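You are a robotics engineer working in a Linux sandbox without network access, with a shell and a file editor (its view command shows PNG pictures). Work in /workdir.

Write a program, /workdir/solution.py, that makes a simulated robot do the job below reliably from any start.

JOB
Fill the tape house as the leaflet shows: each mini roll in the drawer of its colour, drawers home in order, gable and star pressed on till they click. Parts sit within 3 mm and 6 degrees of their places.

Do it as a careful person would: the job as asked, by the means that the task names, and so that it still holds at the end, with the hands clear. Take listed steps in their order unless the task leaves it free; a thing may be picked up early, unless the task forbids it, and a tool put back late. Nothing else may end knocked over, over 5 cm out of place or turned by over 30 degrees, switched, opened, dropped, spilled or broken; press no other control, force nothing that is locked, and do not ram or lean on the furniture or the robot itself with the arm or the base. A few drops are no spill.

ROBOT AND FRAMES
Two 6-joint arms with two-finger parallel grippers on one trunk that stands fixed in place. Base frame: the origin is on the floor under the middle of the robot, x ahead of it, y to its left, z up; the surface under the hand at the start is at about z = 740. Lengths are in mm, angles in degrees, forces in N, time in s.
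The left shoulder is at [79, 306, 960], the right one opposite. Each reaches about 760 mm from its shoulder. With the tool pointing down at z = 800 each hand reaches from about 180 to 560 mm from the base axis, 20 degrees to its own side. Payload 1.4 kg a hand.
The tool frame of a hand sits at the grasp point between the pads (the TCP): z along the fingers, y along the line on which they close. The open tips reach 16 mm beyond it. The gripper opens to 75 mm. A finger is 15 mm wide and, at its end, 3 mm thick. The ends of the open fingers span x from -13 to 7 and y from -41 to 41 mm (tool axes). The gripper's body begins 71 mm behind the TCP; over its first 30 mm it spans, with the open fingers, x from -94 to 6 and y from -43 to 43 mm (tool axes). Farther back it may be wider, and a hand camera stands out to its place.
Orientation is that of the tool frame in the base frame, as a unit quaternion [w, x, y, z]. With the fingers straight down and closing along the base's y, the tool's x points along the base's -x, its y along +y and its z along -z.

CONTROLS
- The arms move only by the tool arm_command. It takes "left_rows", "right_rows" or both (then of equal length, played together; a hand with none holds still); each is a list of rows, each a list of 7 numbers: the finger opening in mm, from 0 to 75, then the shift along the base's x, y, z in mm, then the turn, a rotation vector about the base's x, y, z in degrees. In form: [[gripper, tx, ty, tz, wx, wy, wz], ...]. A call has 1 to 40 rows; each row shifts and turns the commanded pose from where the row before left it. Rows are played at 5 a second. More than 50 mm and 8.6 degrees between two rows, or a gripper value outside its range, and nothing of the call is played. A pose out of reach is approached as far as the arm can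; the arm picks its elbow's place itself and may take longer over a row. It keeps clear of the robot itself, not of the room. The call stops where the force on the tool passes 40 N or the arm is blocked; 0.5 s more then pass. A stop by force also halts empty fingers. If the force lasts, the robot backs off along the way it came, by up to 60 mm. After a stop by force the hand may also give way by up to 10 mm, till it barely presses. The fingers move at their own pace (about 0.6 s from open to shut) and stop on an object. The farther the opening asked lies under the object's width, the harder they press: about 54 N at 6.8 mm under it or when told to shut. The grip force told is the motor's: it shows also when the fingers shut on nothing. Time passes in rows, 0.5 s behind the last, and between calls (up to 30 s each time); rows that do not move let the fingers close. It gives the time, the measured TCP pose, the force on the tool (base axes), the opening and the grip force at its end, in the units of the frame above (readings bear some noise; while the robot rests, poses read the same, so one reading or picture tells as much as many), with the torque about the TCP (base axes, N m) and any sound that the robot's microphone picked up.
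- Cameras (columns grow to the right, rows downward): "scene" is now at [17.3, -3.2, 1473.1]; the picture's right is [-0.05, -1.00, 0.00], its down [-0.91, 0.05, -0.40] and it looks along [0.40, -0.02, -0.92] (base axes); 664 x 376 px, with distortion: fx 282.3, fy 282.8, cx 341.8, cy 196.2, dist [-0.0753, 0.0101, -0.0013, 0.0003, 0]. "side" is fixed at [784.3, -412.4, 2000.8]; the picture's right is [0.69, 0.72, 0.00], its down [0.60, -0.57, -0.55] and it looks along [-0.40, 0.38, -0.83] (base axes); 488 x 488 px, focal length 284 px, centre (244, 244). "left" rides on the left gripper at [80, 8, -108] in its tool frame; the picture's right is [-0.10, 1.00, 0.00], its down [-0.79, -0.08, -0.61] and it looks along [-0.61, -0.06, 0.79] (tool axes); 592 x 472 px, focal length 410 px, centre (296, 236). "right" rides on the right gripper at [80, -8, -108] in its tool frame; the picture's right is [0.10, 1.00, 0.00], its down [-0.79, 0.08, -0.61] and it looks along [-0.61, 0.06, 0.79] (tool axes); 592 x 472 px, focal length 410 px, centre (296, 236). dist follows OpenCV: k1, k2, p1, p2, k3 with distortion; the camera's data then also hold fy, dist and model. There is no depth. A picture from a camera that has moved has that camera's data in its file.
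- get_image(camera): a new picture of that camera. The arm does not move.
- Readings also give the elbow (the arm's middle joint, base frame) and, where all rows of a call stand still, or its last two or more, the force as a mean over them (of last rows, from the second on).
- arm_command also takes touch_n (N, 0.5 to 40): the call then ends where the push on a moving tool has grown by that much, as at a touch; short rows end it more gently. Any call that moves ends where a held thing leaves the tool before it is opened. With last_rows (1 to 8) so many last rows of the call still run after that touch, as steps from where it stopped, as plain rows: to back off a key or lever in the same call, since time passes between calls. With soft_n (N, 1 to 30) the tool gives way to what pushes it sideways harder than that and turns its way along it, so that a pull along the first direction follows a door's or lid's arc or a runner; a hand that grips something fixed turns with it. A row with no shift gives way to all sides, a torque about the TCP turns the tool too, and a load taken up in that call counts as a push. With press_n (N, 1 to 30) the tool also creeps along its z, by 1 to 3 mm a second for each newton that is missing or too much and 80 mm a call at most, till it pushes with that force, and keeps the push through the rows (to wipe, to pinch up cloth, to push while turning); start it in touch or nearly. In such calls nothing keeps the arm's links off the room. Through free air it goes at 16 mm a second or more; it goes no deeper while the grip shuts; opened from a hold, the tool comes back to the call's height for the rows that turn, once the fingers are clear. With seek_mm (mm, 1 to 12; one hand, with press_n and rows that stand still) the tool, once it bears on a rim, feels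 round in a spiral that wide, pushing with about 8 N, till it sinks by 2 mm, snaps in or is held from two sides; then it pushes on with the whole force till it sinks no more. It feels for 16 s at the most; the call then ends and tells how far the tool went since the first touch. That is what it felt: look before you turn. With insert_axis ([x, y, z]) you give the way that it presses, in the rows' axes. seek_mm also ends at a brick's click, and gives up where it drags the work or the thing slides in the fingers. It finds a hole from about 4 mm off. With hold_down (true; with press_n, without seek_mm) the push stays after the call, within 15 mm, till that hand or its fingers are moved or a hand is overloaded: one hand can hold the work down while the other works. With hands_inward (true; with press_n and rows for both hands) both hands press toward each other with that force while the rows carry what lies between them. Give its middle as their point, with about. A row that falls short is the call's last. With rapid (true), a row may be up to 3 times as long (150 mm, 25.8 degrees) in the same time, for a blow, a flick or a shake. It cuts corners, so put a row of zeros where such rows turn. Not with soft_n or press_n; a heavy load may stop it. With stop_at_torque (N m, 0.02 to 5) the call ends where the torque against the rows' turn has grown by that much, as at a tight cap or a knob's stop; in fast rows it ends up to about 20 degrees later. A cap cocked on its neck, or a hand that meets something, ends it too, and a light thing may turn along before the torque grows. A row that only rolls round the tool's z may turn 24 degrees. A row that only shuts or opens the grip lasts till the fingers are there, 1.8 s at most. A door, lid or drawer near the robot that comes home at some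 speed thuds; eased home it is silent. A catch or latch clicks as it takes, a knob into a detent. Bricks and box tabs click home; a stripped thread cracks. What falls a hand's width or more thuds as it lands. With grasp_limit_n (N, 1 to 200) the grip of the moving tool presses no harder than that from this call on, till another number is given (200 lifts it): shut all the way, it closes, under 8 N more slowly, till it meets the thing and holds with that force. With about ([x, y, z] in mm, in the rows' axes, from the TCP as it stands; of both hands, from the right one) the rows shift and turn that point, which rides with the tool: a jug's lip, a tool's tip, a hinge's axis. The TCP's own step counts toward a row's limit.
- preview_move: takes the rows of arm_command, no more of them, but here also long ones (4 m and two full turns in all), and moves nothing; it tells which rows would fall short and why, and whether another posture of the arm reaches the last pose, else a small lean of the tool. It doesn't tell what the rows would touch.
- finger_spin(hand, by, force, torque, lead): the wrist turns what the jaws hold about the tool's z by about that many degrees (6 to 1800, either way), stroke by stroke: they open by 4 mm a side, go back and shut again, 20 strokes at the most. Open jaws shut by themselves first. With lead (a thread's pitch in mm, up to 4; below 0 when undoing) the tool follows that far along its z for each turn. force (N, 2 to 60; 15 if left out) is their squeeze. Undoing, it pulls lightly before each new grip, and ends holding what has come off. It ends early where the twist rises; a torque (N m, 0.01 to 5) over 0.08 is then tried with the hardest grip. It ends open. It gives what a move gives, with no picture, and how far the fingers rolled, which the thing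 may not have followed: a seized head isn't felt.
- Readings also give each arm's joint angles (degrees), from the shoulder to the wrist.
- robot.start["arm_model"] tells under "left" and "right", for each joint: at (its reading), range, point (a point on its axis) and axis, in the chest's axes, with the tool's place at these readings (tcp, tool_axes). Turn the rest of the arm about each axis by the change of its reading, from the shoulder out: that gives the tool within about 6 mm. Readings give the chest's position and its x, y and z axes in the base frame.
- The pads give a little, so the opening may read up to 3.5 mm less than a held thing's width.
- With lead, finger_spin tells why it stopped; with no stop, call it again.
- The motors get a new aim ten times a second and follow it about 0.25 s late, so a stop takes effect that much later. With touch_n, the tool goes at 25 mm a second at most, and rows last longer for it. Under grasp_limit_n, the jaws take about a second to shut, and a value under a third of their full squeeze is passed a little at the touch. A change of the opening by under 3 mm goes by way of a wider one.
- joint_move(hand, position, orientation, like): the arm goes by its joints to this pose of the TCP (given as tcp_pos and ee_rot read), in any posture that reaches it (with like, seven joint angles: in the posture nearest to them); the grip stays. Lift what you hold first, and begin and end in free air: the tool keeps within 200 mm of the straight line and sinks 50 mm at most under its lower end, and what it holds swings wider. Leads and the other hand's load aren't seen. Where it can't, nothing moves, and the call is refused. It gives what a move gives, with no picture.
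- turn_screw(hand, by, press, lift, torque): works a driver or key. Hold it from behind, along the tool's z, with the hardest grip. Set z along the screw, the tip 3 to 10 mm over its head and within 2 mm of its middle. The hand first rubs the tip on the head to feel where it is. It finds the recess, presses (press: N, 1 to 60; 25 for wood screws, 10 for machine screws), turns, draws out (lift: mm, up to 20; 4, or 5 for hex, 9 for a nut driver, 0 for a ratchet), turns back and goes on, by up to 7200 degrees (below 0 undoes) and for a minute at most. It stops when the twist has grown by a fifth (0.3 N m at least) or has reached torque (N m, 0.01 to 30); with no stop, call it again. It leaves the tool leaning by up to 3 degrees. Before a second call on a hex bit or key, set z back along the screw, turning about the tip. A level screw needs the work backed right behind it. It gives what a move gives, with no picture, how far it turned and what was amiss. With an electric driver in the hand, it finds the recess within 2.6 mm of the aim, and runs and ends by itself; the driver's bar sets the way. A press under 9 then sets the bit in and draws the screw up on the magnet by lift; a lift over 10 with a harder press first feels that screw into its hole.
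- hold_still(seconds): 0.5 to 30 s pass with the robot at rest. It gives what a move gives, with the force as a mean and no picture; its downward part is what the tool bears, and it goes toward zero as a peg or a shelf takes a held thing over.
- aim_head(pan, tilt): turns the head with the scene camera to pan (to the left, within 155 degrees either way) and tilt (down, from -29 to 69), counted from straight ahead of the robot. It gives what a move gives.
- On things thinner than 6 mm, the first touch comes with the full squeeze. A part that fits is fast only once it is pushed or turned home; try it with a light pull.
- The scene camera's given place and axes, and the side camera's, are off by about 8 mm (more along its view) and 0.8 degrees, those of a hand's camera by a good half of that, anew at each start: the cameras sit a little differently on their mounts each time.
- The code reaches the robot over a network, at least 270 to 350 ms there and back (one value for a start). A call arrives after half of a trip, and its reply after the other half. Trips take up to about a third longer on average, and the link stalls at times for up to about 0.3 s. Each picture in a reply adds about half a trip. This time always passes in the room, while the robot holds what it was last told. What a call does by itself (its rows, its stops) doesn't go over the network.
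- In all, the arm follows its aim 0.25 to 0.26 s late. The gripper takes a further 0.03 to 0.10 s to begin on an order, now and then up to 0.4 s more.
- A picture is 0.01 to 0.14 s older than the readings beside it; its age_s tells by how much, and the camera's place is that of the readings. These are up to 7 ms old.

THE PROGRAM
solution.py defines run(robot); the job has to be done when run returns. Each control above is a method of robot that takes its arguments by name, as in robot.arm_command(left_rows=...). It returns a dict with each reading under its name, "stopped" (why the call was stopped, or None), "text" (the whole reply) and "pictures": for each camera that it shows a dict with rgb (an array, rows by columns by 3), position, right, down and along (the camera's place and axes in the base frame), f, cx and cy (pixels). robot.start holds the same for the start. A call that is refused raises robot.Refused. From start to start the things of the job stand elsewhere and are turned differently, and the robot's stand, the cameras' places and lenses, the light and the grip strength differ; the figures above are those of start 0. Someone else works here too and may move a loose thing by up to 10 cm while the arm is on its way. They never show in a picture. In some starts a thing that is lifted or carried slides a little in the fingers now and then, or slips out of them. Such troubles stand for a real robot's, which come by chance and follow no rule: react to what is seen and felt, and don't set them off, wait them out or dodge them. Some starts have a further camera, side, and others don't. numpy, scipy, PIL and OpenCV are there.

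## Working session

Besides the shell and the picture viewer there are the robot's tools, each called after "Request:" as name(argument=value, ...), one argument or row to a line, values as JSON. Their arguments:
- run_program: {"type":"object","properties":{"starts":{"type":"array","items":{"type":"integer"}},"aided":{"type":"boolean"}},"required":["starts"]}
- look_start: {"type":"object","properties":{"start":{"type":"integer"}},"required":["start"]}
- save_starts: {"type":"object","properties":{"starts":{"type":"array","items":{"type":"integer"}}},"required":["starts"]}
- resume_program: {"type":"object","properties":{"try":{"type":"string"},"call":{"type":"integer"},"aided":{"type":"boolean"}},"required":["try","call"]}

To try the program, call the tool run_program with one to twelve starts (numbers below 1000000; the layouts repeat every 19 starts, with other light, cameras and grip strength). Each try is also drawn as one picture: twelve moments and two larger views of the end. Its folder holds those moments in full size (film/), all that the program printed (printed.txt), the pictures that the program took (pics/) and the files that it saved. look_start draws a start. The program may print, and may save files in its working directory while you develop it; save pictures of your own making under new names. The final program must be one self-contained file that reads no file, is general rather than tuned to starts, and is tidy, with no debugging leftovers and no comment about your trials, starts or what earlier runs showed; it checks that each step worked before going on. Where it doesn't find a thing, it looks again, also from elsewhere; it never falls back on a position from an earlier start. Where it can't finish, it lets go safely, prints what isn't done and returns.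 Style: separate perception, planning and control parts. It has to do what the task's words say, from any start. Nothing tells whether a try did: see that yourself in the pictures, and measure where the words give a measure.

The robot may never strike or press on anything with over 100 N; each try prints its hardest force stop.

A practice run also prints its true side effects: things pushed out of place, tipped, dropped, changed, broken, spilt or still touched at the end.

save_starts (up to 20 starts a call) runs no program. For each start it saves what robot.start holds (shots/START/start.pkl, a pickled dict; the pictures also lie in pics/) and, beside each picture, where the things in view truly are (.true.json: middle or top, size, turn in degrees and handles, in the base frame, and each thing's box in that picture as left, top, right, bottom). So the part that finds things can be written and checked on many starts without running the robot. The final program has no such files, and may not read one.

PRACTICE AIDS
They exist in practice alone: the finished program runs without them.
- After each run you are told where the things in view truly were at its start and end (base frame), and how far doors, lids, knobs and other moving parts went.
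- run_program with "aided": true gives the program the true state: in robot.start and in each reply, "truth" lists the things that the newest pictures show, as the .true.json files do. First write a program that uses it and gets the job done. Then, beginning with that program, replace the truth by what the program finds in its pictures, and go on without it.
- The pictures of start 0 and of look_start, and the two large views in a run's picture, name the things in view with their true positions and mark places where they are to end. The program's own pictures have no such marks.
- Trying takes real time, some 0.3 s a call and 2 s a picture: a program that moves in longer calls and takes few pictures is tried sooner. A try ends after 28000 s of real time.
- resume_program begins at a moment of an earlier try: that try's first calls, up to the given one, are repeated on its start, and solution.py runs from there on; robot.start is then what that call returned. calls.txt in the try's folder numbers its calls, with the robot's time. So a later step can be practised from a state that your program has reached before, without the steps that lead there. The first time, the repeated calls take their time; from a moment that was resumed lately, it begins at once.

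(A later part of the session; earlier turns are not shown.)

```bash
cd /workdir/runs; grep -n -A200 'enter' 017_start0/notes.txt | head -50 | cut -c1-200; echo; grep -A200 'enter' 017_start18/notes.txt | grep -v nudge | head -70 | cut -c1-200
```

```text
129:[145 260] enter right house 1
130-[147 262]    see house 0.61/0.60 m0 red drawer 0.43/0.93 m0 [-0.8  0.1  0.3 -0.1  0.7  0. ]
131-[148 265]    str err [ 0.4 -1.5 -2.4 -0.3 -0.2 -0.1] w47.8
132-[149 265]    see house 0.58/0.61 m0 red drawer 0.42/0.93 m0 [-0.9  0.1  0.4 -0.1  0.7  0. ]
133-[150 267]    nudge [ 1.1 -0.3 -3.1] -> [-0.1  1.6 -0.1] J [1, 2, 3, 4, 5, 6]
134-[151 267]    see house 0.61/0.62 m0 red drawer 0.38/0.93 m0 [-1.   0.1  0.4 -0.1  0.8  0.1]
135-[152 269]    nudge [-0.3  1.8  0.3] -> [-0.3  1.1  0.9] J [1, 2, 3, 4, 5, 6]
136-[153 269]    see house 0.56/0.62 m0 red drawer 0.50/0.94 m0 [-1.3  0.4  0.2 -1.   1.1  1.3]
137-[154 272]    nudge [-0.8  1.6  0.4] -> [-1.1  0.9 -0.4] J [1, 2, 3, 4, 5, 6]
138-[155 272]    see house 0.57/0.63 m0 red drawer 0.51/0.93 m0 [-1.2  0.4  0.2 -1.1  1.1  1.5]
139-[156 275]    str err [-0.9  0.3 -0.8 -0.3 -0.   0.3] w47.8
140-[157 275]    see house 0.58/0.60 m0 red drawer 0.56/0.93 m0 [-1.3  0.5  0.2 -1.1  1.1  1.6]
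141-[158 282]    str err [-2.5 -0.9  2.2 -0.1  0.2 -0.2] w47.8
142-[159 282]    see house 0.61/0.52 m0 red drawer 0.47/0.76 m0 [-1.3  0.5  0.3 -1.1  1.1  1.6]
143-[160 287]    str err [-3.5 -0.7 -0.3 -0.4  0.4  0.1] w47.8
144-[161 287]    see house 0.61/0.49 m0 red drawer 0.49/0.68 m0 [-1.3  0.5  0.3 -1.1  1.1  1.6]
145-[161 287] release right 60.0
146-[162 290] push_home right house red drawer
147-[163 293]    str err [-0.5  1.3  0.4  0.2  0.2  0.2] w59.8
148-[165 296]    see house 0.68/0.61 m0 red drawer 0.61/0.79 m0 [ 0.3 -0.3  0.4  0.1  1.1  1.1]
149-[166 299]    str err [-5.  -1.3 -0.9 -1.   0.2  0.1] w25.7
150-[167 301]    str err [ 0.3  1.5  1.5  0.1 -0.2 -0.1] w25.7
151-[168 301]    see house 0.64/0.61 m0 red drawer 0.66/0.63 m0 [-6.3 -0.1  1.   0.2  2.   0.4]
152-[169 304]    str err [-6.  -1.5 -1.5 -0.6  0.5  0.5] w25.7
153-[170 306]    str err [ 1.1  1.3  0.9  0.1 -0.1  0.3] w25.7
154-[171 306]    see house 0.62/0.60 m0 red drawer 0.71/0.63 m0 [-6.9 -0.1  1.1  0.3  2.1  0.4]
155-[172 309]    str err [-6.5 -1.7 -2.9 -0.9  0.5  0.2] w25.9
156-[173 311]    str err [ 0.7  1.6  1.   0.2 -0.1 -0.2] w25.9
157-[174 311]    see house 0.64/0.61 m0 red drawer 0.67/0.63 m0 [-5.9 -0.2  0.9  0.1  2.   0.5]
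158-[174 311] !! the red drawer does not go home
159-[174 311] stow red
160-[174 311] push_home right house red drawer
161-[175 313]    str err [-0.5 -3.6 -3.1 -0.1 -0.1 -0.4] w25.9
162-[177 314]    see house 0.60/0.57 m0 red drawer 0.60/0.69 m0 [-9.1 -0.2  1.5  0.2  0.2  1. ]
163-[178 317]    str err [-5.  -2.6 -2.1 -1.   0.6  0.3] w25.9
164-[179 319]    str err [-1.1 -1.1  0.7 -0.1  0.   0.1] w25.9
165-[180 319]    see house 0.64/0.62 m0 red drawer 0.67/0.62 m0 [-6.1 -0.2  1.   0.1  1.9  0.5]
166-[181 322]    str err [-6.3 -2.  -2.2 -1.2  0.5  0.1] w25.9
167-[182 324]    str err [-0.  -0.8 -0.1 -0.2  0.3  0.2] w25.9
168-[183 324]    see house 0.65/0.63 m0 red drawer 0.72/0.76 m0 [-5.8 -0.2  0.9  0.1  2.   0.3]
169-[184 327]    str err [-6.5 -1.  -3.4 -1.3  0.8  0.1] w25.9
170-[185 329]    str err [ 1.6  2.7  1.6  0.6 -0.4  0. ] w25.9
171-[186 329]    see house 0.65/0.60 m0 red drawer 0.67/0.62 m0 [-6.1 -0.2  0.9  0.1  2.   0.1]
172-[186 329] !! the red drawer does not go home
173-[186 329] stow red
174-[186 329] push_home right house red drawer
175-[187 331]    str err [-0.2 -2.1 -1.8 -0.2  0.1 -0.3] w25.9
176-[189 332]    see house 0.61/0.57 m0 red drawer 0.69/0.74 m0 [-8.6 -0.1  1.4  0.3  0.7  0.1]
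177-[190 335]    str err [-4.7 -1.  -1.4 -0.8  0.5  0.1] w25.9
178-[191 337]    str err [ 1.3  1.2  0.9 -0.   0.1 -0.2] w25.9

[121 201] enter right house 1
[123 204]    see house 0.58/0.64 m0 red drawer 0.53/0.94 m0 [ 0.9  0.  -0.1 -0.1  0.9  0. ]
[124 207]    str err [-1.2 -3.1 -2.9 -0.7  0.3  0.2] w47.6
[125 207]    see house 0.54/0.64 m0 red drawer 0.55/0.94 m0 [ 0.9  0.  -0.1 -0.1  0.9  0. ]
[127 209]    see house 0.54/0.61 m0 red drawer 0.54/0.93 m0 [ 0.8  0.  -0.1 -0.1  0.9  0.1]
[128 212]    str err [-3.  -3.3 -3.5 -0.9 -0.1 -0.2] w47.6
[129 212]    see house 0.57/0.65 m0 red drawer 0.55/0.92 m0 [ 0.8  0.  -0.1 -0.1  0.9  0.1]
[130 214]    str err [-0.4 -1.9 -2.4 -0.4  0.2 -0.1] w47.6
[130 214] !! the red drawer has caught on the house
[130 214] set_down right
[132 216]    see red drawer 0.57/0.93 m0 [ 0.8  0.1 -0.1 -0.1  0.9  0.1]
[133 219]    str err [-0.7 -1.8  1.  -0.5  0.2  0.3] w47.6
[133 219] release right 68.0
[135 221]    str err [-0.4 -1.1 -0.7  0.2  0.1 -0. ] w67.7
[136 221]    see red drawer 0.59/0.93 m0
[136 221] stow red
[136 221] bring_house
[136 221] fill red
[136 221] pick left red drawer Grasp(w48 tilt33)
[139 230]    see red drawer 0.58/0.93 m0
[140 233]    str err [ 1.   0.2  1.3  0.2  0.1 -0.1] w68.4
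[141 233]    see red drawer 0.43/0.99 m0
[141 233] clasp left red drawer Grasp(w48 tilt33)
[143 238]    str err [-0.9  0.6 -1.4  0.1  0.  -0.1] w47.3
[144 238]    see red drawer 0.52/0.88 m0 [ 0.  -0.   0.1  0.1  1.4 -0. ]
[144 238] enter left house 1
[146 240]    see house 0.54/0.66 m0 red drawer 0.58/0.88 m0 [-0.1 -0.   0.2  0.   1.4 -0.1]
[147 243]    str err [-1.2  1.9 -1.2  0.   0.2  0. ] w47.3
[148 243]    see house 0.56/0.69 m0 red drawer 0.57/0.88 m0 [-0.1 -0.   0.2  0.   1.4 -0.1]
[150 245]    see house 0.59/0.64 m0 red drawer 0.58/0.88 m0 [-0.1 -0.   0.2  0.   1.4 -0.1]
[152 247]    see house 0.60/0.67 m0 red drawer 0.59/0.88 m0 [-0.2 -0.   0.2  0.   1.4 -0.1]
[154 249]    see house 0.57/0.69 m0 red drawer 0.57/0.88 m0 [-0.2 -0.   0.2 -0.   1.3 -0.2]
[155 253]    str err [-1.7  0.5 -2.   0.3  0.4 -0.1] w47.3
[156 253]    see house 0.59/0.67 m0 red drawer 0.54/0.88 m0 [-0.3 -0.   0.3  0.   1.3 -0.2]
[158 266]    str err [-7.3 -1.7  0.8  0.5  1.1 -1.5] w47.3
[159 266]    see house 0.52/0.60 m0 red drawer 0.57/0.88 m0 [-0.3 -0.   0.3 -0.   1.3 -0.2]
[160 273]    str err [-0.7  0.9  0.7  0.2  0.1  0.1] w47.3
[160 273] !! the red drawer has caught on the house
[160 273] set_down left
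[162 275]    see red drawer 0.52/0.88 m0 [-0.3 -0.   0.3 -0.   1.3 -0.2]
[163 278]    str err [0.7 0.4 0.6 0.1 0.1 0.2] w47.3
[163 278] release left 68.0
[165 281]    str err [-0.2  1.6  0.8  0.1 -0.  -0.1] w67.5
[166 281]    see red drawer 0.56/0.93 m0
[166 281] stow red
[166 281] bring_house
[166 281] fill red
[166 281] pick left red drawer Grasp(w48 tilt33)
[168 283]    see red drawer 0.53/0.94 m0
[169 286]    str err [ 1.2  0.3  0.4  0.  -0.3  0.2] w67.5
[170 286]    see red drawer 0.49/0.99 m0
[170 286] clasp left red drawer Grasp(w48 tilt33)
[172 290]    str err [-0.4  0.3 -0.5  0.4  0.6  0. ] w47.4
[173 290]    see red drawer 0.52/0.88 m0 [-0.8 -0.  -0.2  0.   1.6 -0. ]
[173 290] enter left house 1
[175 293]    see house 0.54/0.67 m0 red drawer 0.53/0.88 m0 [-0.9 -0.  -0.1  0.   1.5 -0. ]
[176 296]    str err [-2.2  2.1 -2.7  0.4  0.4 -0. ] w47.4
[177 296]    see house 0.52/0.69 m0 red drawer 0.50/0.88 m0 [-0.9 -0.  -0.1  0.   1.5 -0.1]
[179 298]    see house 0.52/0.64 m0 red drawer 0.51/0.88 m0 [-0.9 -0.  -0.1 -0.   1.4 -0.1]
[180 301]    str err [-1.7  0.4 -2.2  0.1  0.1  0.1] w47.4
[181 301]    see house 0.60/0.63 m0 red drawer 0.50/0.88 m0 [-0.9 -0.  -0.1 -0.   1.4 -0.1]
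[183 314]    str err [-6.  -1.4  0.4  0.3  0.7 -1.4] w47.4
[184 314]    see house 0.49/0.60 m0 red drawer 0.56/0.88 m0 [-0.9 -0.  -0.1 -0.   1.3 -0.1]
[185 321]    str err [ 0.3  0.3 -0.7  0.2  0.1  0.1] w47.4
[185 321] !! the red drawer has caught on the house
[185 321] Traceback (most recent call last):
  File "solution.py", line 2458, in run
    try: main(REC)
         ~~~~^^^^^
  File "solution.py", line 2499, in main
```

```bash
cd /workdir/runs; awk '/ enter /,/Job.fill/' 017_start14/notes.txt | grep -v nudge | cut -c1-200 | head -90; tail -32 017_start16/notes.txt | head -20| cut -c1-200; cat ../dev/sh1.py
```

```text
[212 353] enter left house 1
[214 356]    see house 0.54/0.66 m0 red drawer 0.55/0.93 m0 [ 0.4 -0.1  0.1  0.1  0.6 -0.1]
[215 358]    str err [ 0.5  0.2 -0.7  0.1 -0.3  0.1] w47.8
[216 358]    see house 0.52/0.64 m0 red drawer 0.55/0.93 m0 [ 0.3 -0.1  0.2  0.1  0.7 -0.1]
[217 361]    str err [-0.7  1.2 -1.7  0.4  0.   0.1] w47.8
[218 361]    see house 0.55/0.61 m0 red drawer 0.55/0.93 m0 [ 0.2 -0.1  0.2  0.1  0.7 -0.1]
[220 374]    str err [ 0.2 -0.1  1.5  0.  -0.2  0. ] w47.8
[221 374]    see house 0.58/0.54 m0 red drawer 0.54/0.74 m0 [ 0.1 -0.1  0.3  0.1  0.7 -0.1]
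[222 380]    str err [ 0.1  0.4  0.1  0.1 -0.1 -0.2] w47.8
[223 380]    see house 0.59/0.50 m0 red drawer 0.50/0.66 m0 [ 0.1 -0.1  0.3  0.1  0.7 -0.1]
[223 380] release left 60.0
[224 382] push_home left house red drawer
[225 386]    str err [-0.1 -0.3 -0.9 -0.3  0.1  0. ] w59.8
[227 389]    see house 0.62/0.62 m0 red drawer 0.58/0.75 m0 [-0.4 -0.   0.6  0.   0.6  0.1]
[228 392]    str err [-3.4  1.4 -1.3  0.7  0.7 -0.5] w25.6
[229 394]    str err [ 1.  -0.4  0.3  0.4 -0.1 -0.3] w25.5
[230 394]    see house 0.63/0.63 m0 red drawer 0.66/0.60 m0 [-5.7 -0.   0.9 -0.   2.5 -0.4]
[231 397]    str err [-5.   1.9 -2.7  0.4  0.9 -0.2] w25.5
[232 399]    str err [-1.5  0.8 -1.2  0.3  0.2 -0.1] w25.5
[233 399]    see house 0.62/0.63 m0 red drawer 0.66/0.60 m0 [-0.2  0.2  0.2  0.1  1.3 -0.4]
[233 399] stow white
[233 399] bring_house
[233 399] fill white
[233 399] fetch white roll
[233 399] pick left white roll Grasp(w35 tilt30)
[235 404]    see white roll 0.53/1.00 m0
[236 406]    str err [ 1.   1.6 -0.9  0.1 -0.1  0.3] w54.7
[237 406]    see white roll 0.54/1.00 m0
[237 406] clasp left white roll Grasp(w35 tilt30)
[239 410]    str err [-0.8  0.1 -0.4  0.1  0.2 -0.1] w34.0
[240 410]    see white roll 0.47/0.94 m0 [-0.   0.4 -0.2  0.4  0.   0. ]
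[240 410] drop_in left white drawer 59.99999999999999
[242 417]    see white drawer 0.60/0.85 m0 white roll 0.50/0.94 m0 [ 0.   0.5 -0.2  0.4  0.1  0. ]
[243 420]    str err [-1.4  1.2 -1.3 -0.   0.2 -0.1] w34.0
[244 420]    see white drawer 0.51/0.71 m0 white roll 0.46/0.93 m0 [ 0.   0.5 -0.1  0.6  0.1 -0. ]
[246 422]    see white drawer 0.49/0.72 m0 white roll 0.45/0.93 m0 [ 0.   0.6 -0.1  0.6  0.  -0. ]
[248 424]    see white drawer 0.52/0.74 m0 white roll 0.43/0.94 m0 [-0.   0.6 -0.1  0.7  0.  -0. ]
[250 427]    see white drawer 0.55/0.75 m0 white roll 0.43/0.93 m0 [ 0.   0.7 -0.   0.7  0.  -0. ]
[250 427] release left 47.0
[252 430]    str err [ 1.2 -0.6  1.4 -0.2  0.  -0.1] w47.0
[253 430]    see white drawer 0.57/0.89 m0 white roll 0.55/0.72 m0 [-0.5 -0.7  0.   0.  -0.   0. ]
[253 430] pick left white drawer Grasp(w48 tilt33)
[255 433]    see white drawer 0.55/0.93 m0
[256 436]    str err [-0.9 -0.3 -0.8 -0.2  0.3  0.1] w67.8
[257 436]    see white drawer 0.52/1.00 m0
[259 438]    see white drawer 0.51/1.00 m0
[259 438] clasp left white drawer Grasp(w48 tilt33)
[261 442]    str err [ 0.3 -0.1 -0.4 -0.  -0.1  0. ] w47.4
[262 442]    see white drawer 0.58/0.86 m0 [ 0.2 -0.  -0.1 -0.   0.4  0. ]
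[262 442] enter left house 1
[264 447]    see house 0.60/0.67 m0 white drawer 0.61/0.87 m0 [ 0.2 -0.  -0.1 -0.1  0.4  0. ]
[265 450]    str err [-0.4  0.3 -0.7  0.1  0.2 -0.2] w47.4
[266 450]    see house 0.60/0.70 m0 white drawer 0.60/0.86 m0 [ 0.2 -0.  -0.  -0.1  0.4  0. ]
[268 452]    see house 0.59/0.71 m0 white drawer 0.59/0.86 m0 [ 0.1 -0.  -0.  -0.1  0.4  0. ]
[270 454]    see house 0.59/0.65 m0 white drawer 0.61/0.86 m0 [ 0.1 -0.  -0.  -0.1  0.4  0. ]
[272 456]    see house 0.60/0.65 m0 white drawer 0.62/0.86 m0 [ 0.1 -0.  -0.  -0.2  0.4  0. ]
[273 460]    str err [-1.1  1.  -1.3  0.2  0.   0.2] w47.4
[274 460]    see house 0.60/0.66 m0 white drawer 0.62/0.86 m0 [ 0.  -0.1 -0.  -0.2  0.4  0. ]
[276 472]    str err [-0.8 -0.2  1.2  0.1 -0.3 -0.3] w47.4
[277 472]    see house 0.61/0.67 m0 white drawer 0.67/0.68 m0 [-0.  -0.1 -0.  -0.2  0.4  0. ]
[278 478]    str err [-0.3  0.4  0.3 -0.2 -0.  -0. ] w47.4
[279 478]    see house 0.63/0.66 m0 white drawer 0.54/0.55 m0 [-0.  -0.1 -0.  -0.2  0.4  0. ]
[279 478] release left 60.0
[280 480] push_home left house white drawer
[281 484]    str err [ 0.4 -0.9  1.1 -0.2  0.2  0.3] w59.8
[283 487]    see house 0.62/0.79 m0 white drawer 0.63/0.80 m0 [-1.1  0.1  0.2  0.   1.3 -0.1]
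[284 490]    str err [-4.8  2.3 -1.2  0.8  0.3 -0.5] w26.0
[285 492]    str err [ 0.3  0.3  1.1  0.1 -0.3 -0.3] w26.0
[286 492]    see house 0.62/0.78 m0 white drawer 0.59/0.63 m0 [ 2.  -0.2  0.2  0.2  0.4  0.1]
[286 492] stow green
[286 492] bring_house
[286 492] fill green
[286 492] fetch green roll
[286 492] fetch green drawer
[286 492] carry_out green drawer Move(right c20 w48 tilt0 -> [346.  28.] yaw-4 [])
[286 492] pick right green drawer Grasp(w48 tilt0)
[289 501]    see green drawer 0.66/1.00 m0
[290 503]    str err [-1.2 -0.4 -2.2  0.2  0.2 -0.3] w67.6
[291 503]    see green drawer 0.67/1.00 m0
[293 505]    see green drawer 0.69/1.00 m0
[293 505] clasp right green drawer Grasp(w48 tilt0)
[295 509]    str err [ 0.  -0.1  1.  -0.  -0.  -0. ] w47.6
[296 509]    see green drawer 0.65/0.94 m0 [ 0.1  0.   0.1 -0.  -0.4  0.1]
[296 509] set_down right
[298 517]    see green drawer 0.73/0.94 m0 [ 0.1  0.   0.1 -0.  -0.4  0.1]
[299 519]    str err [ 0.3  2.   1.4  0.5 -0.3  0.5] w47.6
[299 519] release right 68.0
[301 522]    str err [ 1.2 -0.5  2.1  0.  -0.  -0.1] w67.5
[302 522]    see green drawer 0.76/1.00 m0
[302 522] carry_out green roll Move(right c111 w35 tilt40 -> [ 550. -150.] yaw0 [])
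                                 ~~~~~~~~~^^^^^^^^^^
  File "solution.py", line 2424, in persist
    return step(*arguments)
  File "solution.py", line 2365, in gather
    self.fetch(thing)
    ~~~~~~~~~~^^^^^^^
  File "solution.py", line 2473, in g
    return f(*a,**k)
  File "solution.py", line 2344, in fetch
    self.slide(thing, move)
    ~~~~~~~~~~^^^^^^^^^^^^^
  File "solution.py", line 2323, in slide
    slide(thing, move)
    ~~~~~^^^^^^^^^^^^^
  File "solution.py", line 2473, in g
    return f(*a,**k)
  File "solution.py", line 2116, in slide
    reach(arm, thing, grasp)
    ~~~~~^^^^^^^^^^^^^^^^^^^
  File "solution.py", line 2052, in reach
# show pictures at calls with model overlay: sh1.py run n1 n2 ... [-n] (-n: use current solution.py)
from replay import *
import lib
run=sys.argv[1];ns=[int(a) for a in sys.argv[2:] if a.isdigit()];ims=[];sc=float(os.environ.get('SC',1.3));crop=eval(os.environ.get('CROP','None'))
def setup(G):
    ob=G['World'].observe
    def observe(s,arm,pic,wanted=()):
        v=ob(s,arm,pic,wanted)
        if G['R'].n in ns:
            ims.append(lib.draw(pic,[(t.shape,v.guess(t)) for t in s.things],sc,crop,screens=v.hands()))
            print(G['R'].n,[(G['NOUNS'][t.shape],t.colour,round(t.sighting.support,2) if t.sighting else None,t.missed) for t in s.things if v.coverage(t)>3])
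        return v
    G['World'].observe=observe
G=replay(run,max(ns)+1,src='/workdir/solution.py' if '-n' in sys.argv else None,setup=setup,quiet=True)
lib.tile(ims,min(len(ims),int(os.environ.get('COLS',2))))
```

```bash
cd /workdir/dev; python3 sh1.py ../runs/017_start0 161 165 168 171; cp v/a.png v/b.png; python3 sh1.py ../runs/017_start18 156 159 181 184; cat k1.py; ls ../runs/017_start0 ../runs/017_start0/film; cat ../runs/017_start0/printed.txt | tail -5
```

```text
161 [('roll', 'red', np.float64(0.71), 0), ('roll', 'blue', None, 0), ("gable's rest", None, np.float64(0.52), 0), ('gable', None, np.float64(0.79), 0), ('leaflet', None, None, 0), ('drawer', 'red', np.float64(0.49), 0), ('drawer', 'purple', np.float64(0.56), 0), ('house', None, np.float64(0.61), 0)]
165 [('roll', 'red', None, 0), ('drawer', 'yellow', np.float64(0.63), 0), ('roll', 'blue', None, 0), ("gable's rest", None, np.float64(0.61), 0), ('gable', None, np.float64(0.67), 0), ('leaflet', None, None, 0), ('drawer', 'red', np.float64(0.61), 0), ('drawer', 'purple', np.float64(0.47), 0), ('house', None, np.float64(0.68), 0)]
168 [('roll', 'red', None, 0), ('drawer', 'yellow', None, 0), ('roll', 'blue', None, 0), ("gable's rest", None, np.float64(0.62), 0), ('gable', None, np.float64(0.83), 0), ('leaflet', None, None, 0), ('drawer', 'red', np.float64(0.66), 0), ('drawer', 'purple', np.float64(0.62), 0), ('house', None, np.float64(0.64), 0)]
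171 [('roll', 'red', None, 0), ('drawer', 'yellow', None, 0), ('roll', 'blue', None, 0), ("gable's rest", None, np.float64(0.63), 0), ('gable', None, np.float64(0.82), 0), ('leaflet', None, None, 0), ('drawer', 'red', np.float64(0.71), 0), ('drawer', 'purple', np.float64(0.59), 0), ('house', None, np.float64(0.62), 0)]
156 [('roll', 'yellow', None, 0), ('house', None, np.float64(0.59), 0), ('leaflet', None, None, 0), ('drawer', 'red', np.float64(0.54), 0), ("star's block", None, None, np.int64(0)), ('star', None, None, np.int64(0)), ('roll', 'red', np.float64(0.63), 0), ("gable's rest", None, np.float64(0.56), 0), ('gable', None, np.float64(0.75), 0)]
159 [('roll', 'yellow', None, 0), ('drawer', 'orange', None, 0), ('house', None, np.float64(0.52), 0), ('leaflet', None, None, 0), ('drawer', 'red', np.float64(0.57), 0), ("star's block", None, None, np.int64(0)), ('star', None, None, np.int64(0)), ('roll', 'red', np.float64(0.72), 0), ("gable's rest", None, np.float64(0.53), 0), ('gable', None, np.float64(0.67), 0)]
181 [('roll', 'yellow', None, 0), ('house', None, np.float64(0.6), 0), ('leaflet', None, None, 0), ('drawer', 'red', np.float64(0.5), 0), ("star's block", None, None, np.int64(0)), ('star', None, None, np.int64(0)), ('roll', 'red', np.float64(0.62), 0), ("gable's rest", None, np.float64(0.44), 0), ('gable', None, np.float64(0.75), 0)]
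184 [('roll', 'yellow', None, 0), ('drawer', 'orange', None, 0), ('house', None, np.float64(0.49), 0), ('leaflet', None, None, 0), ('drawer', 'red', np.float64(0.56), 0), ("star's block", None, None, np.int64(0)), ('star', None, None, np.int64(0)), ('roll', 'red', np.float64(0.64), 0), ("gable's rest", None, np.float64(0.55), 0), ('gable', None, np.float64(0.73), 0)]
sol.Trouble: the red drawer has caught on the house
calls 185 t 321.1 cpu 28
from replay import *
import lib
run=sys.argv[1];ns=[int(a) for a in sys.argv[2:]];ims=[]
def setup(G):
    ob=G['World'].observe
    def observe(s,arm,pic,wanted=()):
        v=ob(s,arm,pic,wanted)
        if G['R'].n in ns:
            d=min(s.of(G['DRAWER']),key=lambda t:G['gap'](t.pose,arm.pose));T=G['inverse'](d.pose)@arm.pose
            print(G['R'].n,'tips in drawer',G['carry'](T,[(7,17,16),(-5,17,16),(7,-17,16)]).round(1).tolist(),'mount',arm.faults[18:24].round(1),'sight vs est',G['to_step'](G['inverse'](v.guess(d))@d.sighting.pose).round(1))
            ims.append(lib.draw(pic,v.hands()[1:]+[(t.shape,v.guess(t)) for t in s.things],3,(170,400,190,400)))
        return v
    G['World'].observe=observe
G=replay(run,max(ns)+1,setup=setup,quiet=True);lib.tile(ims,len(ims))
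../runs/017_start0:
calls.txt
film
film.png
log.pkl
notes.txt
pics
printed.txt
solution.py
world.pkl

../runs/017_start0/film:
00_0s.png
01_25s.png
02_51s.png
03_68s.png
04_88s.png
05_109s.png
06_142s.png
07_169s.png
08_205s.png
09_250s.png
10_299s.png
11_348s.png
<run_path>.Trouble: the red drawer does not go home
calls 198 t 347.0 cpu 35cp: cannot stat 'v/a.png': No such file or directory
```

View /workdir/dev/v/b.png

```text
The path /workdir/dev/v/b.png does not exist. Please provide a valid path.
```

View /workdir/dev/v/a.png

```text
The path /workdir/dev/v/a.png does not exist. Please provide a valid path.
```

```bash
cd /workdir/dev; ls ../v; python3 sh1.py ../runs/017_start0 161 165 168 171 >/dev/null; cp ../v/a.png ../v/b.png; python3 sh1.py ../runs/017_start18 156 159 181 184 >/dev/null
```

```text
a.png
b.png
m0.png
m1.png
m2.png
m3.png
```

View /workdir/v/b.png

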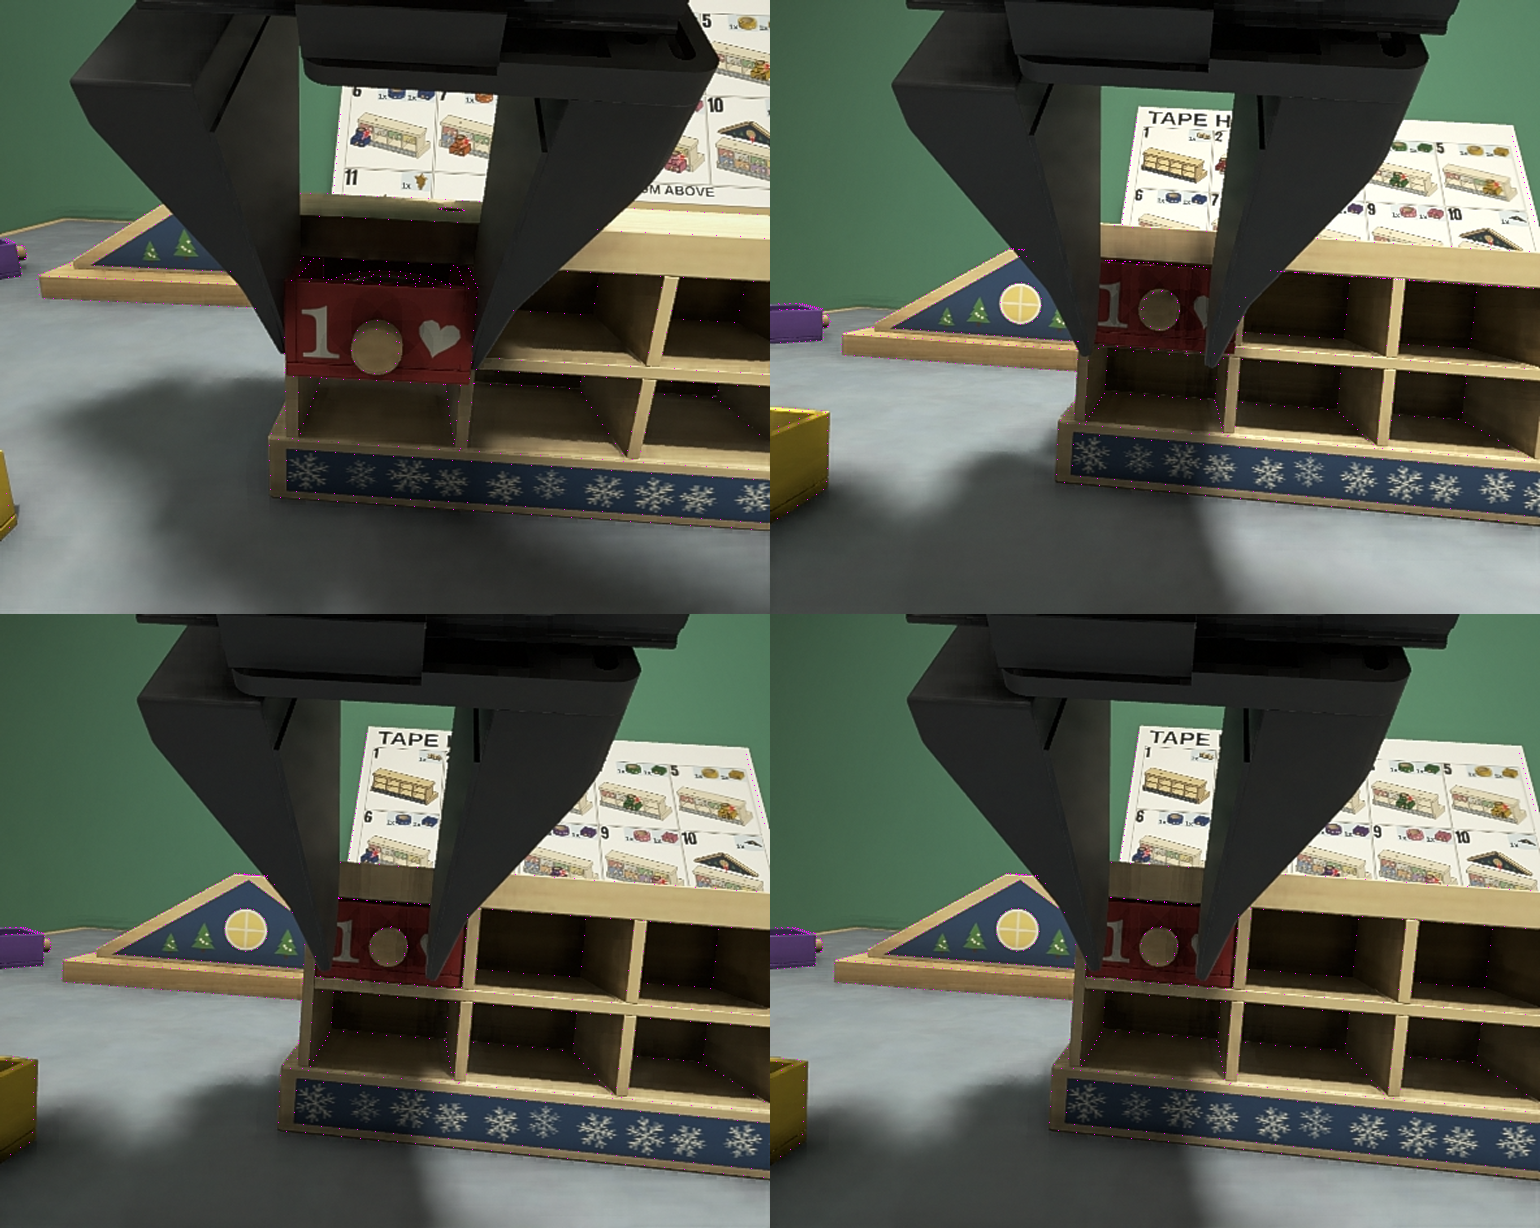

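View /workdir/v/a.png

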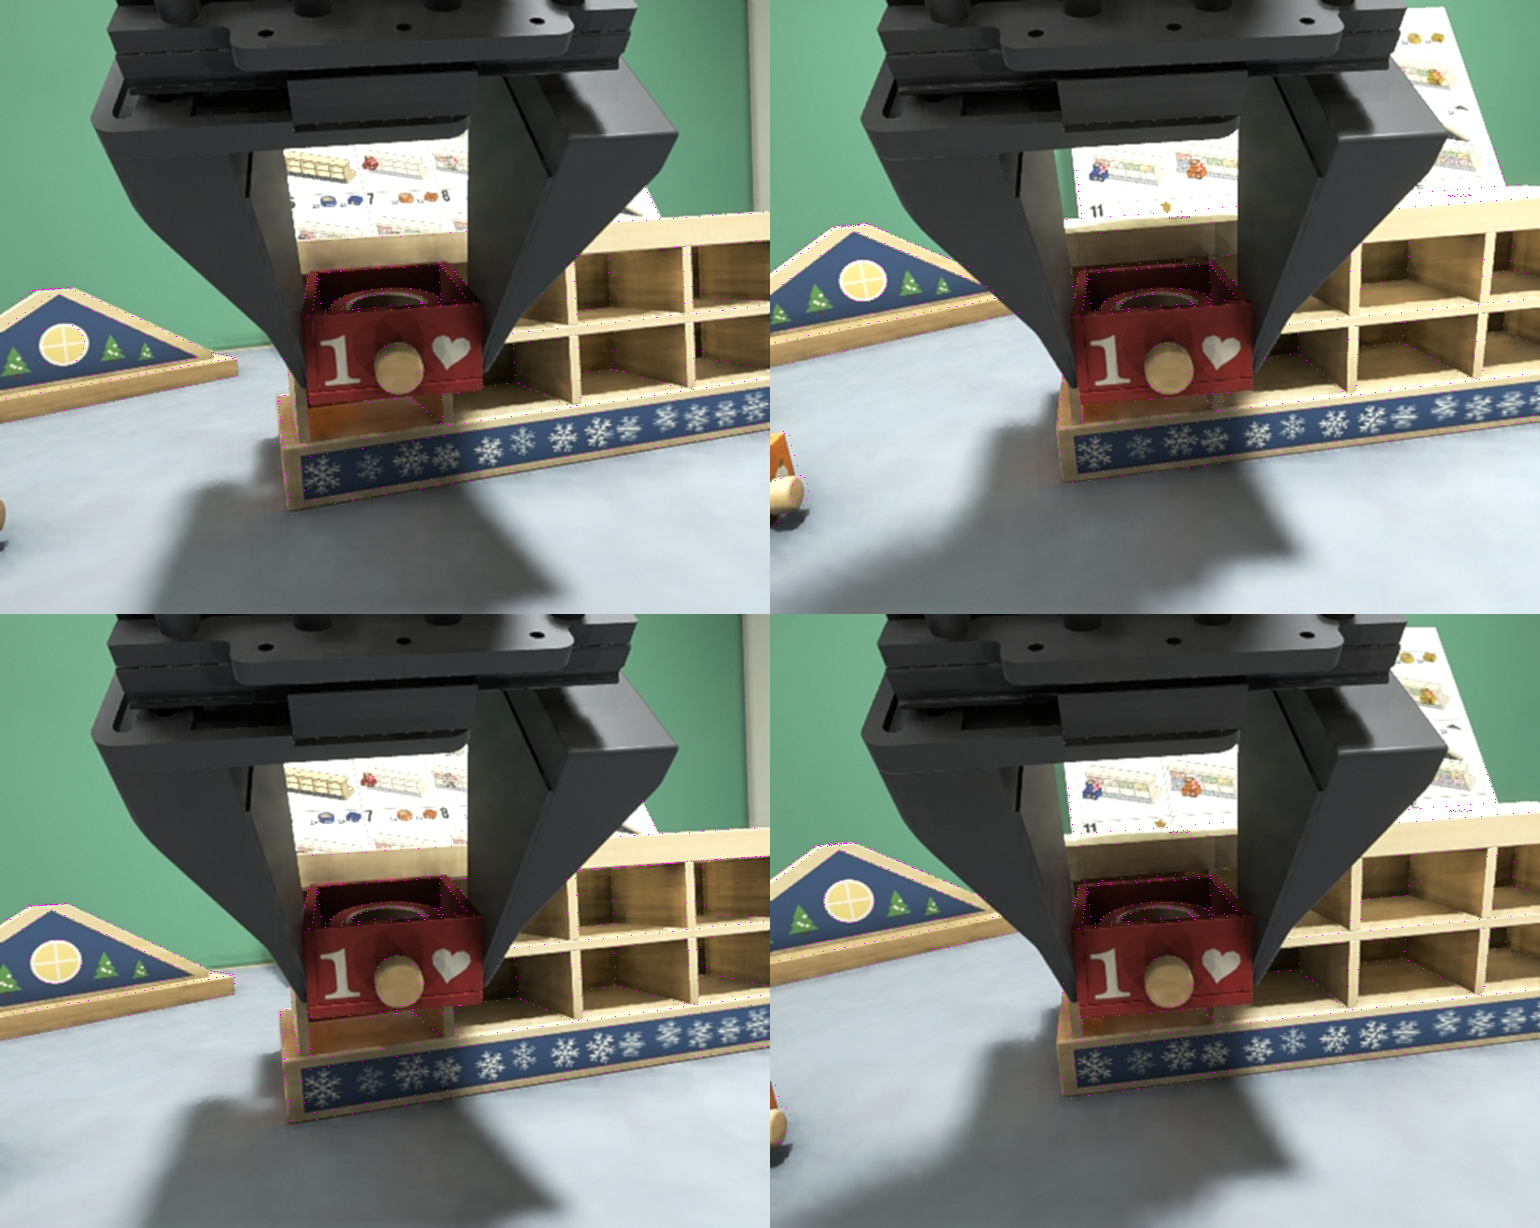

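```bash
cd /workdir/dev; cat replay.py | head -50; cat > k2.py <<'E'
# nose corners of the held drawer in the cubby frame at each look: k2.py run n0 n1
from replay import *
run=sys.argv[1];a,b=int(sys.argv[2]),int(sys.argv[3])
def setup(G):
    ob=G['World'].observe
    def observe(s,arm,pic,wanted=()):
        v=ob(s,arm,pic,wanted)
        if a<=G['R'].n<=b and arm.load and arm.load.shape is G['DRAWER']:
            d=arm.load;h=s.of(G['HOUSE'])[0];T=G['inverse'](h.pose@G['CUBBIES'][d.name]@G['shift'](-24.3))@d.pose
            c=G['carry'](T,[(24,24,0),(24,-24,0),(24,24,26),(24,-24,26)])
            print(G['R'].n,arm.name,'BL',c[0],'BR',c[1],'TL',c[2],'TR',c[3],'ang',G['to_step'](T)[3:],'house',h.pose[:2,3],'%.1f'%G['yaw_of'](h.pose))
        return v
    G['World'].observe=observe
G=replay(run,b+1,setup=setup,quiet=True)
E
python3 k2.py ../runs/017_start18 120 185; python3 k2.py ../runs/017_start0 145 161
```

```text
# replay(run, hook): runs the run's own solution.py (or given source) against its log
import pickle,sys,time,glob,os,zlib
os.environ['OPENBLAS_NUM_THREADS']='1'
import numpy as np,cv2
class End(BaseException): pass
def entries(run):
    f=open(run+'/log.pkl','rb');E=[]
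    while True:
        try: E.append(pickle.load(f))
        except Exception: return E
def pic_files(run): return sorted(glob.glob(run+'/pics/*.png'))
class Replay:
    class Refused(Exception): pass
    def __init__(s,run,stop=None,quiet=False,strict=True):
        s.run=run;s.E=entries(run);s.start=s.E[0][2];s.n=0;s.t=0;s.stop=stop or len(s.E)-1;s.quiet=quiet;s.strict=strict;s.last=s.start
        s.files={};F=pic_files(run);k=len(F)-sum(len(e[2]['pictures']) for e in s.E[1:])
        for i,e in enumerate(s.E):
            for c in (e[2]['pictures'] if i else ()): s.files[i,c]=F[k];k+=1
    def note(s,*a):
        if not s.quiet: print('[%d %.0f]'%(s.n,s.t),*a)
    def reply(s,n):
        r=dict(s.E[n][2]);r['pictures']={c:dict(p,rgb=cv2.imread(s.files[n,c])[...,::-1]) for c,p in r['pictures'].items()};return r
    def __getattr__(s,name):
        if name.startswith('_'): raise AttributeError(name)
        def call(**kw):
            if s.n>=s.stop: raise End()
            s.n+=1
            if s.E[s.n][0]!=name: print('DIVERGED at',s.n,name,s.E[s.n][0]);raise End()
            r=s.reply(s.n);s.t=r.get('t',s.t);s.last=r;return r
        return call
def replay(run,stop=None,src=None,setup=None,quiet=False):
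    G={'__name__':'sol'};src=src or run+'/solution.py';exec(compile(open(src).read(),src,'exec'),G)
    init=G['World'].__init__
    def wi(self,*a,**k): init(self,*a,**k);G['W']=self
    G['World'].__init__=wi
    R=Replay(run,stop,quiet);G['R']=R
    if setup: setup(G)
    cwd=os.getcwd();os.makedirs('/tmp/rp',exist_ok=True);R.files={k:os.path.abspath(v) for k,v in R.files.items()};os.chdir('/tmp/rp')
    try: G['run'](R)
    except End: pass
    os.chdir(cwd);return G
121 right BL [-80.4 -59.3 -43.3] BR [ -80.5 -107.3  -43.3] TL [-79.8 -59.3 -17.3] TR [ -80.  -107.3  -17.3] ang [-0.   1.2 -0.2] house [445.2   8.4] -0.8
123 right BL [-17.5  20.6  -0.3] BR [-24.3 -27.   -0.1] TL [-23.6  21.5  24.9] TR [-30.4 -26.   25.1] ang [ -1.2 -13.8  -8. ] house [445.    8.3] -0.8
125 right BL [-7.8 18.6 -1.1] BR [-14.7 -28.9  -0.7] TL [-13.8  19.7  24.1] TR [-20.8 -27.8  24.6] ang [ -1.5 -13.7  -8.2] house [445.2   8.2] -0.8
127 right BL [-5.6 20.7  2.9] BR [-12.7 -26.8   3.1] TL [-12.3  21.8  28. ] TR [-19.3 -25.7  28.3] ang [ -1.4 -15.   -8.4] house [445.2   8.2] -0.8
129 right BL [ 2.6 16.2  1.8] BR [ -4.4 -31.3   2.6] TL [-3.6 17.5 27. ] TR [-10.7 -30.   27.8] ang [ -2.  -14.   -8.3] house [446.1   8. ] -1.0
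132 right BL [-50.2  31.6 -44.6] BR [-49.4 -16.3 -44. ] TL [-50.2  32.  -18.6] TR [-49.4 -16.  -18. ] ang [-0.8 -0.   1. ] house [445.9   8.2] -1.0
144 left BL [-49.2  35.  -43.8] BR [-48.8 -13.  -43.8] TL [-48.5  34.9 -17.8] TR [-48.1 -13.1 -17.8] ang [0.1 1.5 0.5] house [445.8   8. ] -0.9
146 left BL [-17.8  19.7   3.6] BR [-25.1 -27.8   3.3] TL [-24.2  20.5  28.8] TR [-31.5 -26.9  28.5] ang [ -0.8 -14.3  -8.8] house [446.8   9.1] -0.8
148 left BL [-7.  24.4  1.8] BR [-13.6 -23.1   1.8] TL [-13.2  25.3  27.1] TR [-19.8 -22.3  27. ] ang [ -0.9 -13.9  -7.9] house [446.2   7.9] -1.5
150 left BL [-4.7 20.8  3.9] BR [-12.  -26.6   4.1] TL [-11.1  21.9  29. ] TR [-18.4 -25.5  29.3] ang [ -1.4 -14.4  -8.7] house [446.4   7.9] -1.4
152 left BL [-4.1 20.1  4.4] BR [-13.1 -27.1   3.4] TL [-10.5  20.7  29.6] TR [-19.5 -26.4  28.5] ang [ -0.1 -14.5 -10.9] house [446.6   7.8] -1.3
154 left BL [-5.2 19.   2.7] BR [-13.7 -28.3   2.5] TL [-11.4  20.   27.9] TR [-19.9 -27.3  27.8] ang [ -1.1 -14.1 -10.2] house [446.7   7.8] -1.3
156 left BL [ 5.7 19.   4.2] BR [ -1.7 -28.4   4. ] TL [-0.4 19.9 29.5] TR [ -7.8 -27.5  29.3] ang [ -0.8 -13.7  -8.9] house [446.7   8.1] -1.1
159 left BL [ 2.4 20.3  0.5] BR [ -0.  -27.6   0.3] TL [ 1.  20.2 26.5] TR [ -1.4 -27.7  26.2] ang [ 0.2 -3.  -2.9] house [451.3  10.2] -2.1
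162 left BL [-57.4  33.2 -41.6] BR [-55.7 -14.8 -41.7] TL [-57.2  33.1 -15.6] TR [-55.5 -14.8 -15.7] ang [0.  0.4 2.1] house [451.9   9.2] -2.1
173 left BL [-57.3  34.3 -43.5] BR [-55.1 -13.6 -44. ] TL [-56.4  34.1 -17.5] TR [-54.2 -13.9 -18. ] ang [0.6 2.1 2.6] house [451.9   9.1] -2.2
175 left BL [-17.4  20.8   3.7] BR [-24.6 -26.7   3.8] TL [-23.6  21.7  28.9] TR [-30.7 -25.7  29. ] ang [ -1.1 -13.9  -8.5] house [452.    9.1] -2.2
177 left BL [-7.2 22.7  0.8] BR [-14.4 -24.7   0.5] TL [-13.4  23.5  26. ] TR [-20.6 -24.   25.8] ang [ -0.7 -13.8  -8.6] house [452.1   9.1] -2.2
179 left BL [-5.1 21.2  2.5] BR [-12.  -26.3   2.7] TL [-11.4  22.2  27.7] TR [-18.3 -25.3  27.9] ang [ -1.3 -14.3  -8.2] house [452.1   9.2] -2.2
181 left BL [ 4.5 19.6  4.2] BR [ -2.4 -27.9   4.1] TL [-1.7 20.5 29.4] TR [ -8.6 -27.   29.4] ang [ -1.  -14.   -8.2] house [452.4   9.3] -2.3
184 left BL [ 2.5 20.2  0.5] BR [  0.2 -27.8   0.4] TL [ 0.9 20.2 26.5] TR [ -1.4 -27.8  26.3] ang [ 0.1 -3.6 -2.7] house [456.8  10.3] -3.7
sol.Trouble: the red drawer has caught on the house
calls 185 t 321.1 cpu 31
145 right BL [-57.5  -6.7 -42.8] BR [-71.9 -52.5 -43.6] TL [-57.3  -7.2 -16.8] TR [-71.7 -53.  -17.6] ang [  1.1   0.6 -17.4] house [439.   14.7] -0.6
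147 right BL [-18.5  21.3   2.6] BR [-25.6 -26.1   2.5] TL [-24.8  22.2  27.8] TR [-31.9 -25.3  27.7] ang [ -0.9 -14.1  -8.5] house [439.   14.6] -0.6
149 right BL [-4.7 20.8  0.1] BR [-11.8 -26.7   0.1] TL [-11.   21.8  25.2] TR [-18.1 -25.7  25.3] ang [ -1.2 -14.3  -8.5] house [439.   14.6] -0.7
151 right BL [-6.4 23.2  3.7] BR [-13.1 -24.3   4.2] TL [-13.3  24.4  28.8] TR [-20.  -23.1  29.3] ang [ -1.7 -15.6  -7.9] house [439.   14.6] -0.7
153 right BL [-7.7 24.5  2.5] BR [-12.3 -23.2   5.5] TL [-14.4  26.7  27.5] TR [-19.  -21.   30.5] ang [ -4.3 -15.2  -5. ] house [439.   14.6] -0.7
155 right BL [-7.5 22.6  2.3] BR [-13.9 -24.9   3.7] TL [-14.1  24.3  27.4] TR [-20.6 -23.2  28.8] ang [ -2.7 -15.   -7.4] house [439.   14.5] -0.7
157 right BL [ 4.8 20.2  5.4] BR [ -1.8 -27.3   5.6] TL [-1.5 21.2 30.6] TR [ -8.  -26.3  30.9] ang [ -1.3 -14.   -7.8] house [439.4  14.5] -0.9
159 right BL [10.9 23.2  1.4] BR [  9.1 -24.7   1.5] TL [ 9.2 23.4 27.3] TR [  7.4 -24.6  27.5] ang [-0.2 -3.8 -2.1] house [440.9  15.3] -1.4
161 right BL [26.4 23.8  0.4] BR [ 26.6 -24.2   0.7] TL [26.6 24.  26.4] TR [ 26.8 -24.   26.7] ang [-0.4  0.3  0.3] house [440.8  14.9] -1.6
```

```bash
cd /workdir/dev; cat > tr.py <<'E'
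# true offsets of drawers (in cubbies) and rolls (in drawers) over time: tr.py run [all]
from replay import *
import lib,json
np.set_printoptions(precision=1,suppress=True,linewidth=200)
E=entries(sys.argv[1]);last={}
if '-r' in sys.argv: print(E[-2][2].get('truth',E[-1][2].get('truth'))[:3])
def P(t): return lib.upright(*t['centre'],t['yaw']+90.)
for n,e in enumerate(E):
    T=e[2].get('truth') or [];h=[t for t in T if t['name']=='plywood house'];D=[t for t in T if t['name']=='little drawer'];R=[t for t in T if t['name']=='mini roll']
    for d in D:
        Pd=P(d)@lib.shift(6);s=''
        if d['centre'][2]>770 and h:
            Q=lib.inverse(P(h[0])@lib.shift(-41.7,0,-46.6))@Pd@lib.shift(z=-13)
            c=min(lib.CUBBIES,key=lambda c:np.linalg.norm((Q-lib.CUBBIES[c])[:3,3]));v=lib.to_step(lib.inverse(lib.CUBBIES[c])@Q)
            if np.linalg.norm(v[:3])<12:
                r=[(lib.inverse(Pd)@P(r))[:3,3] for r in R if np.linalg.norm(np.subtract(r['centre'],Pd[:3,3]))<12]
                s='%s %s roll %s'%(c,v[[0,1,2,5]],r[0] if r else '-')
                if c not in last or np.abs(last[c]-v).max()>0.6: print(n,s);last[c]=v
        elif d['centre'][2]<755:
            r=[(lib.inverse(Pd)@P(r))[:3,3] for r in R if np.linalg.norm(np.subtract(r['centre'],Pd[:3,3]))<12]
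            k=tuple(np.round(d['centre'][:2],-1))
            if r and k not in last: last[k]=1;print(n,'  roll in drawer on table',r[0])
E
python3 tr.py ../runs/017_start14 -r; python3 tr.py ../runs/017_start0; grep -A60 -m1 'push_home.*green' ../runs/017_start14/notes.txt | head -20 | cut -c1-160; grep -B12 -m1 '!!' ../runs/017_start16/notes.txt | cut -c1-200;  grep  '!!\|slide' ../runs/017_start16/notes.txt | cut -c1-200
```

```text
[{'name': 'plywood house', 'centre': [504.0, 21.0, 787.0], 'size': [229.0, 86.0, 94.0], 'yaw': -92.0, 'tilt': 0, 'foot_top_z': [740.0, 834.0]}, {'name': 'little drawer', 'centre': [481.0, 101.0, 808.0], 'size': [48.0, 60.0, 26.0], 'yaw': -92.0, 'tilt': 0, 'foot_top_z': [795.0, 821.0]}, {'name': 'mini roll', 'centre': [489.0, 101.0, 807.0], 'size': [35.0, 35.0, 15.0], 'yaw': 72.0, 'tilt': 0, 'foot_top_z': [799.0, 814.0]}]
201   roll in drawer on table [ 3.  -0.2 -2. ]
228 red [-2.4 -1.3  1.   0. ] roll [ 2.   0.3 -1. ]
231 red [-1.4 -1.3  1.   0. ] roll [ 2.   0.3 -1. ]
251   roll in drawer on table [ 0.8 -1.5 -2. ]
275 red [-0.8 -1.6  1.   0. ] roll [ 2.   0.4 -1. ]
280 red [-1.8 -1.7  1.   0. ] roll [ 2.   0.4 -1. ]
284 red [-0.8 -1.6  1.   0. ] roll [ 2.   0.4 -1. ]
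284 white [-1.  -1.1  1.   0. ] roll [-0.9 -1.7 -1. ]
333 red [-1.8 -1.7  1.   0. ] roll [ 2.   0.4 -1. ]
333   roll in drawer on table [-0.   0.4 -1. ]
361 red [-2.8 -1.7  1.   0. ] roll [ 2.   0.4 -1. ]
361 white [-2.  -1.1  1.   0. ] roll [-1.9 -1.8 -1. ]
361 green [-1.3  0.5  1.   0. ] roll [-3.  -0.8 -1. ]
364 red [-1.8 -1.7  1.   0. ] roll [ 1.   0.4 -1. ]
364 white [-2. -1.  1.  1.] roll [-1.9 -1.9 -1. ]
367 white [-0.5 -0.6  1.   0. ] roll [-1.9 -1.9 -1. ]
376 white [-1.5 -0.7  1.   0. ] roll [-1.9 -2.9 -1. ]
391 red [-2.4 -1.3  1.   0. ] roll [ 2.   0.3 -1. ]
133   roll in drawer on table [-0.4 -1.5 -2. ]
166 red [-0.4 -0.3  1.   0. ] roll [-1.9 -1.9 -1. ]
172 red [-1.8 -0.7  1.   0. ] roll [-2.  -0.8 -1. ]
178 red [-0.8 -0.6  1.   0. ] roll [-2.  -0.8 -1. ]
181 red [-0.9  0.4  1.   0. ] roll [-1.9 -1.8 -1. ]
191 red [-2.3 -0.1  1.   0. ] roll [-1.9 -1.7 -1. ]
193 red [-1.3 -0.   1.   0. ] roll [-1.9 -1.7 -1. ]
196 red [-0.3  0.1  1.   0. ] roll [-1.9 -1.7 -1. ]
[357 621] push_home left house green drawer
[358 625]    str err [-0.6  1.  -0.5  0.4  0.3 -0.2] w59.6
[360 627]    see house 0.63/0.77 m0 green drawer 0.59/0.76 m0 [-1.1  0.1  0.2  0.   0.4 -0.4]
[361 631]    str err [-5.   1.9 -1.8  0.4  0.7 -0.4] w25.4
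[362 632]    str err [-0.2  2.  -1.1 -0.2  0.2  0. ] w25.4
[363 632]    see house 0.65/0.80 m0 green drawer 0.61/0.60 m0 [-5.7  0.2  0.8  0.1  1.8 -0.5]
[364 636]    str err [-6.3  2.  -2.4  1.2  0.6 -0.2] w25.4
[365 637]    str err [ 0.3 -2.   0.9 -0.1 -0.3  0. ] w25.7
[366 637]    see house 0.63/0.76 m0 green drawer 0.68/0.62 m0 [-5.8  0.2  0.8 -0.1  1.8 -0. ]
[367 640]    str err [-7.2  2.6 -3.8  1.3  0.8 -0.5] w25.7
[368 642]    str err [ 0.6 -0.1  0.3 -0.2 -0.1 -0.1] w25.7
[369 642]    see house 0.63/0.76 m0 green drawer 0.51/0.61 m0 [-5.1  0.   0.7 -0.1  1.9 -1.2]
[369 642] !! the green drawer does not go home
[369 642] stow green
[369 642] push_home left house green drawer
[370 644]    str err [-1.5  0.4 -1.7  0.3  0.1 -0. ] w25.7
[372 645]    see house 0.64/0.76 m0 green drawer 0.43/0.68 m0 [-5.1  0.   0.5 -0.1  2.  -1.3]
[373 648]    str err [-5.   1.8 -1.3  1.1  0.5 -0.1] w25.7
[374 650]    str err [ 1.4 -1.4  1.2 -0.1 -0.1  0. ] w25.7
[375 650]    see house 0.61/0.78 m0 green drawer 0.64/0.63 m0 [-6.   0.1  0.8 -0.1  2.  -0.2]
[26 49] fetch yellow drawer
[26 49] carry_out yellow drawer Move(right c135 w48 tilt40 -> [ 550. -225.] yaw-90 [])
[26 49] pick right yellow drawer Grasp(w48 tilt40)
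[29 57]    see yellow drawer 0.56/1.00 m0
[30 61]    str err [-0.3 -1.1 -3.5  0.   0.3  0. ] w67.4
[31 61]    see yellow drawer 0.64/1.00 m0
[31 61] !! a pose is out of reach
[31 61] !! a pose is out of reach
[49 96] !! a pose is out of reach
[49 96] slide yellow drawer Move(left c605 w0 tilt35 -> [645. 200.] yaw-131 [])
[53 109] !! the yellow drawer does not show where it should
    self.slide(thing, move)
  File "solution.py", line 2323, in slide
    slide(thing, move)
  File "solution.py", line 2116, in slide
```

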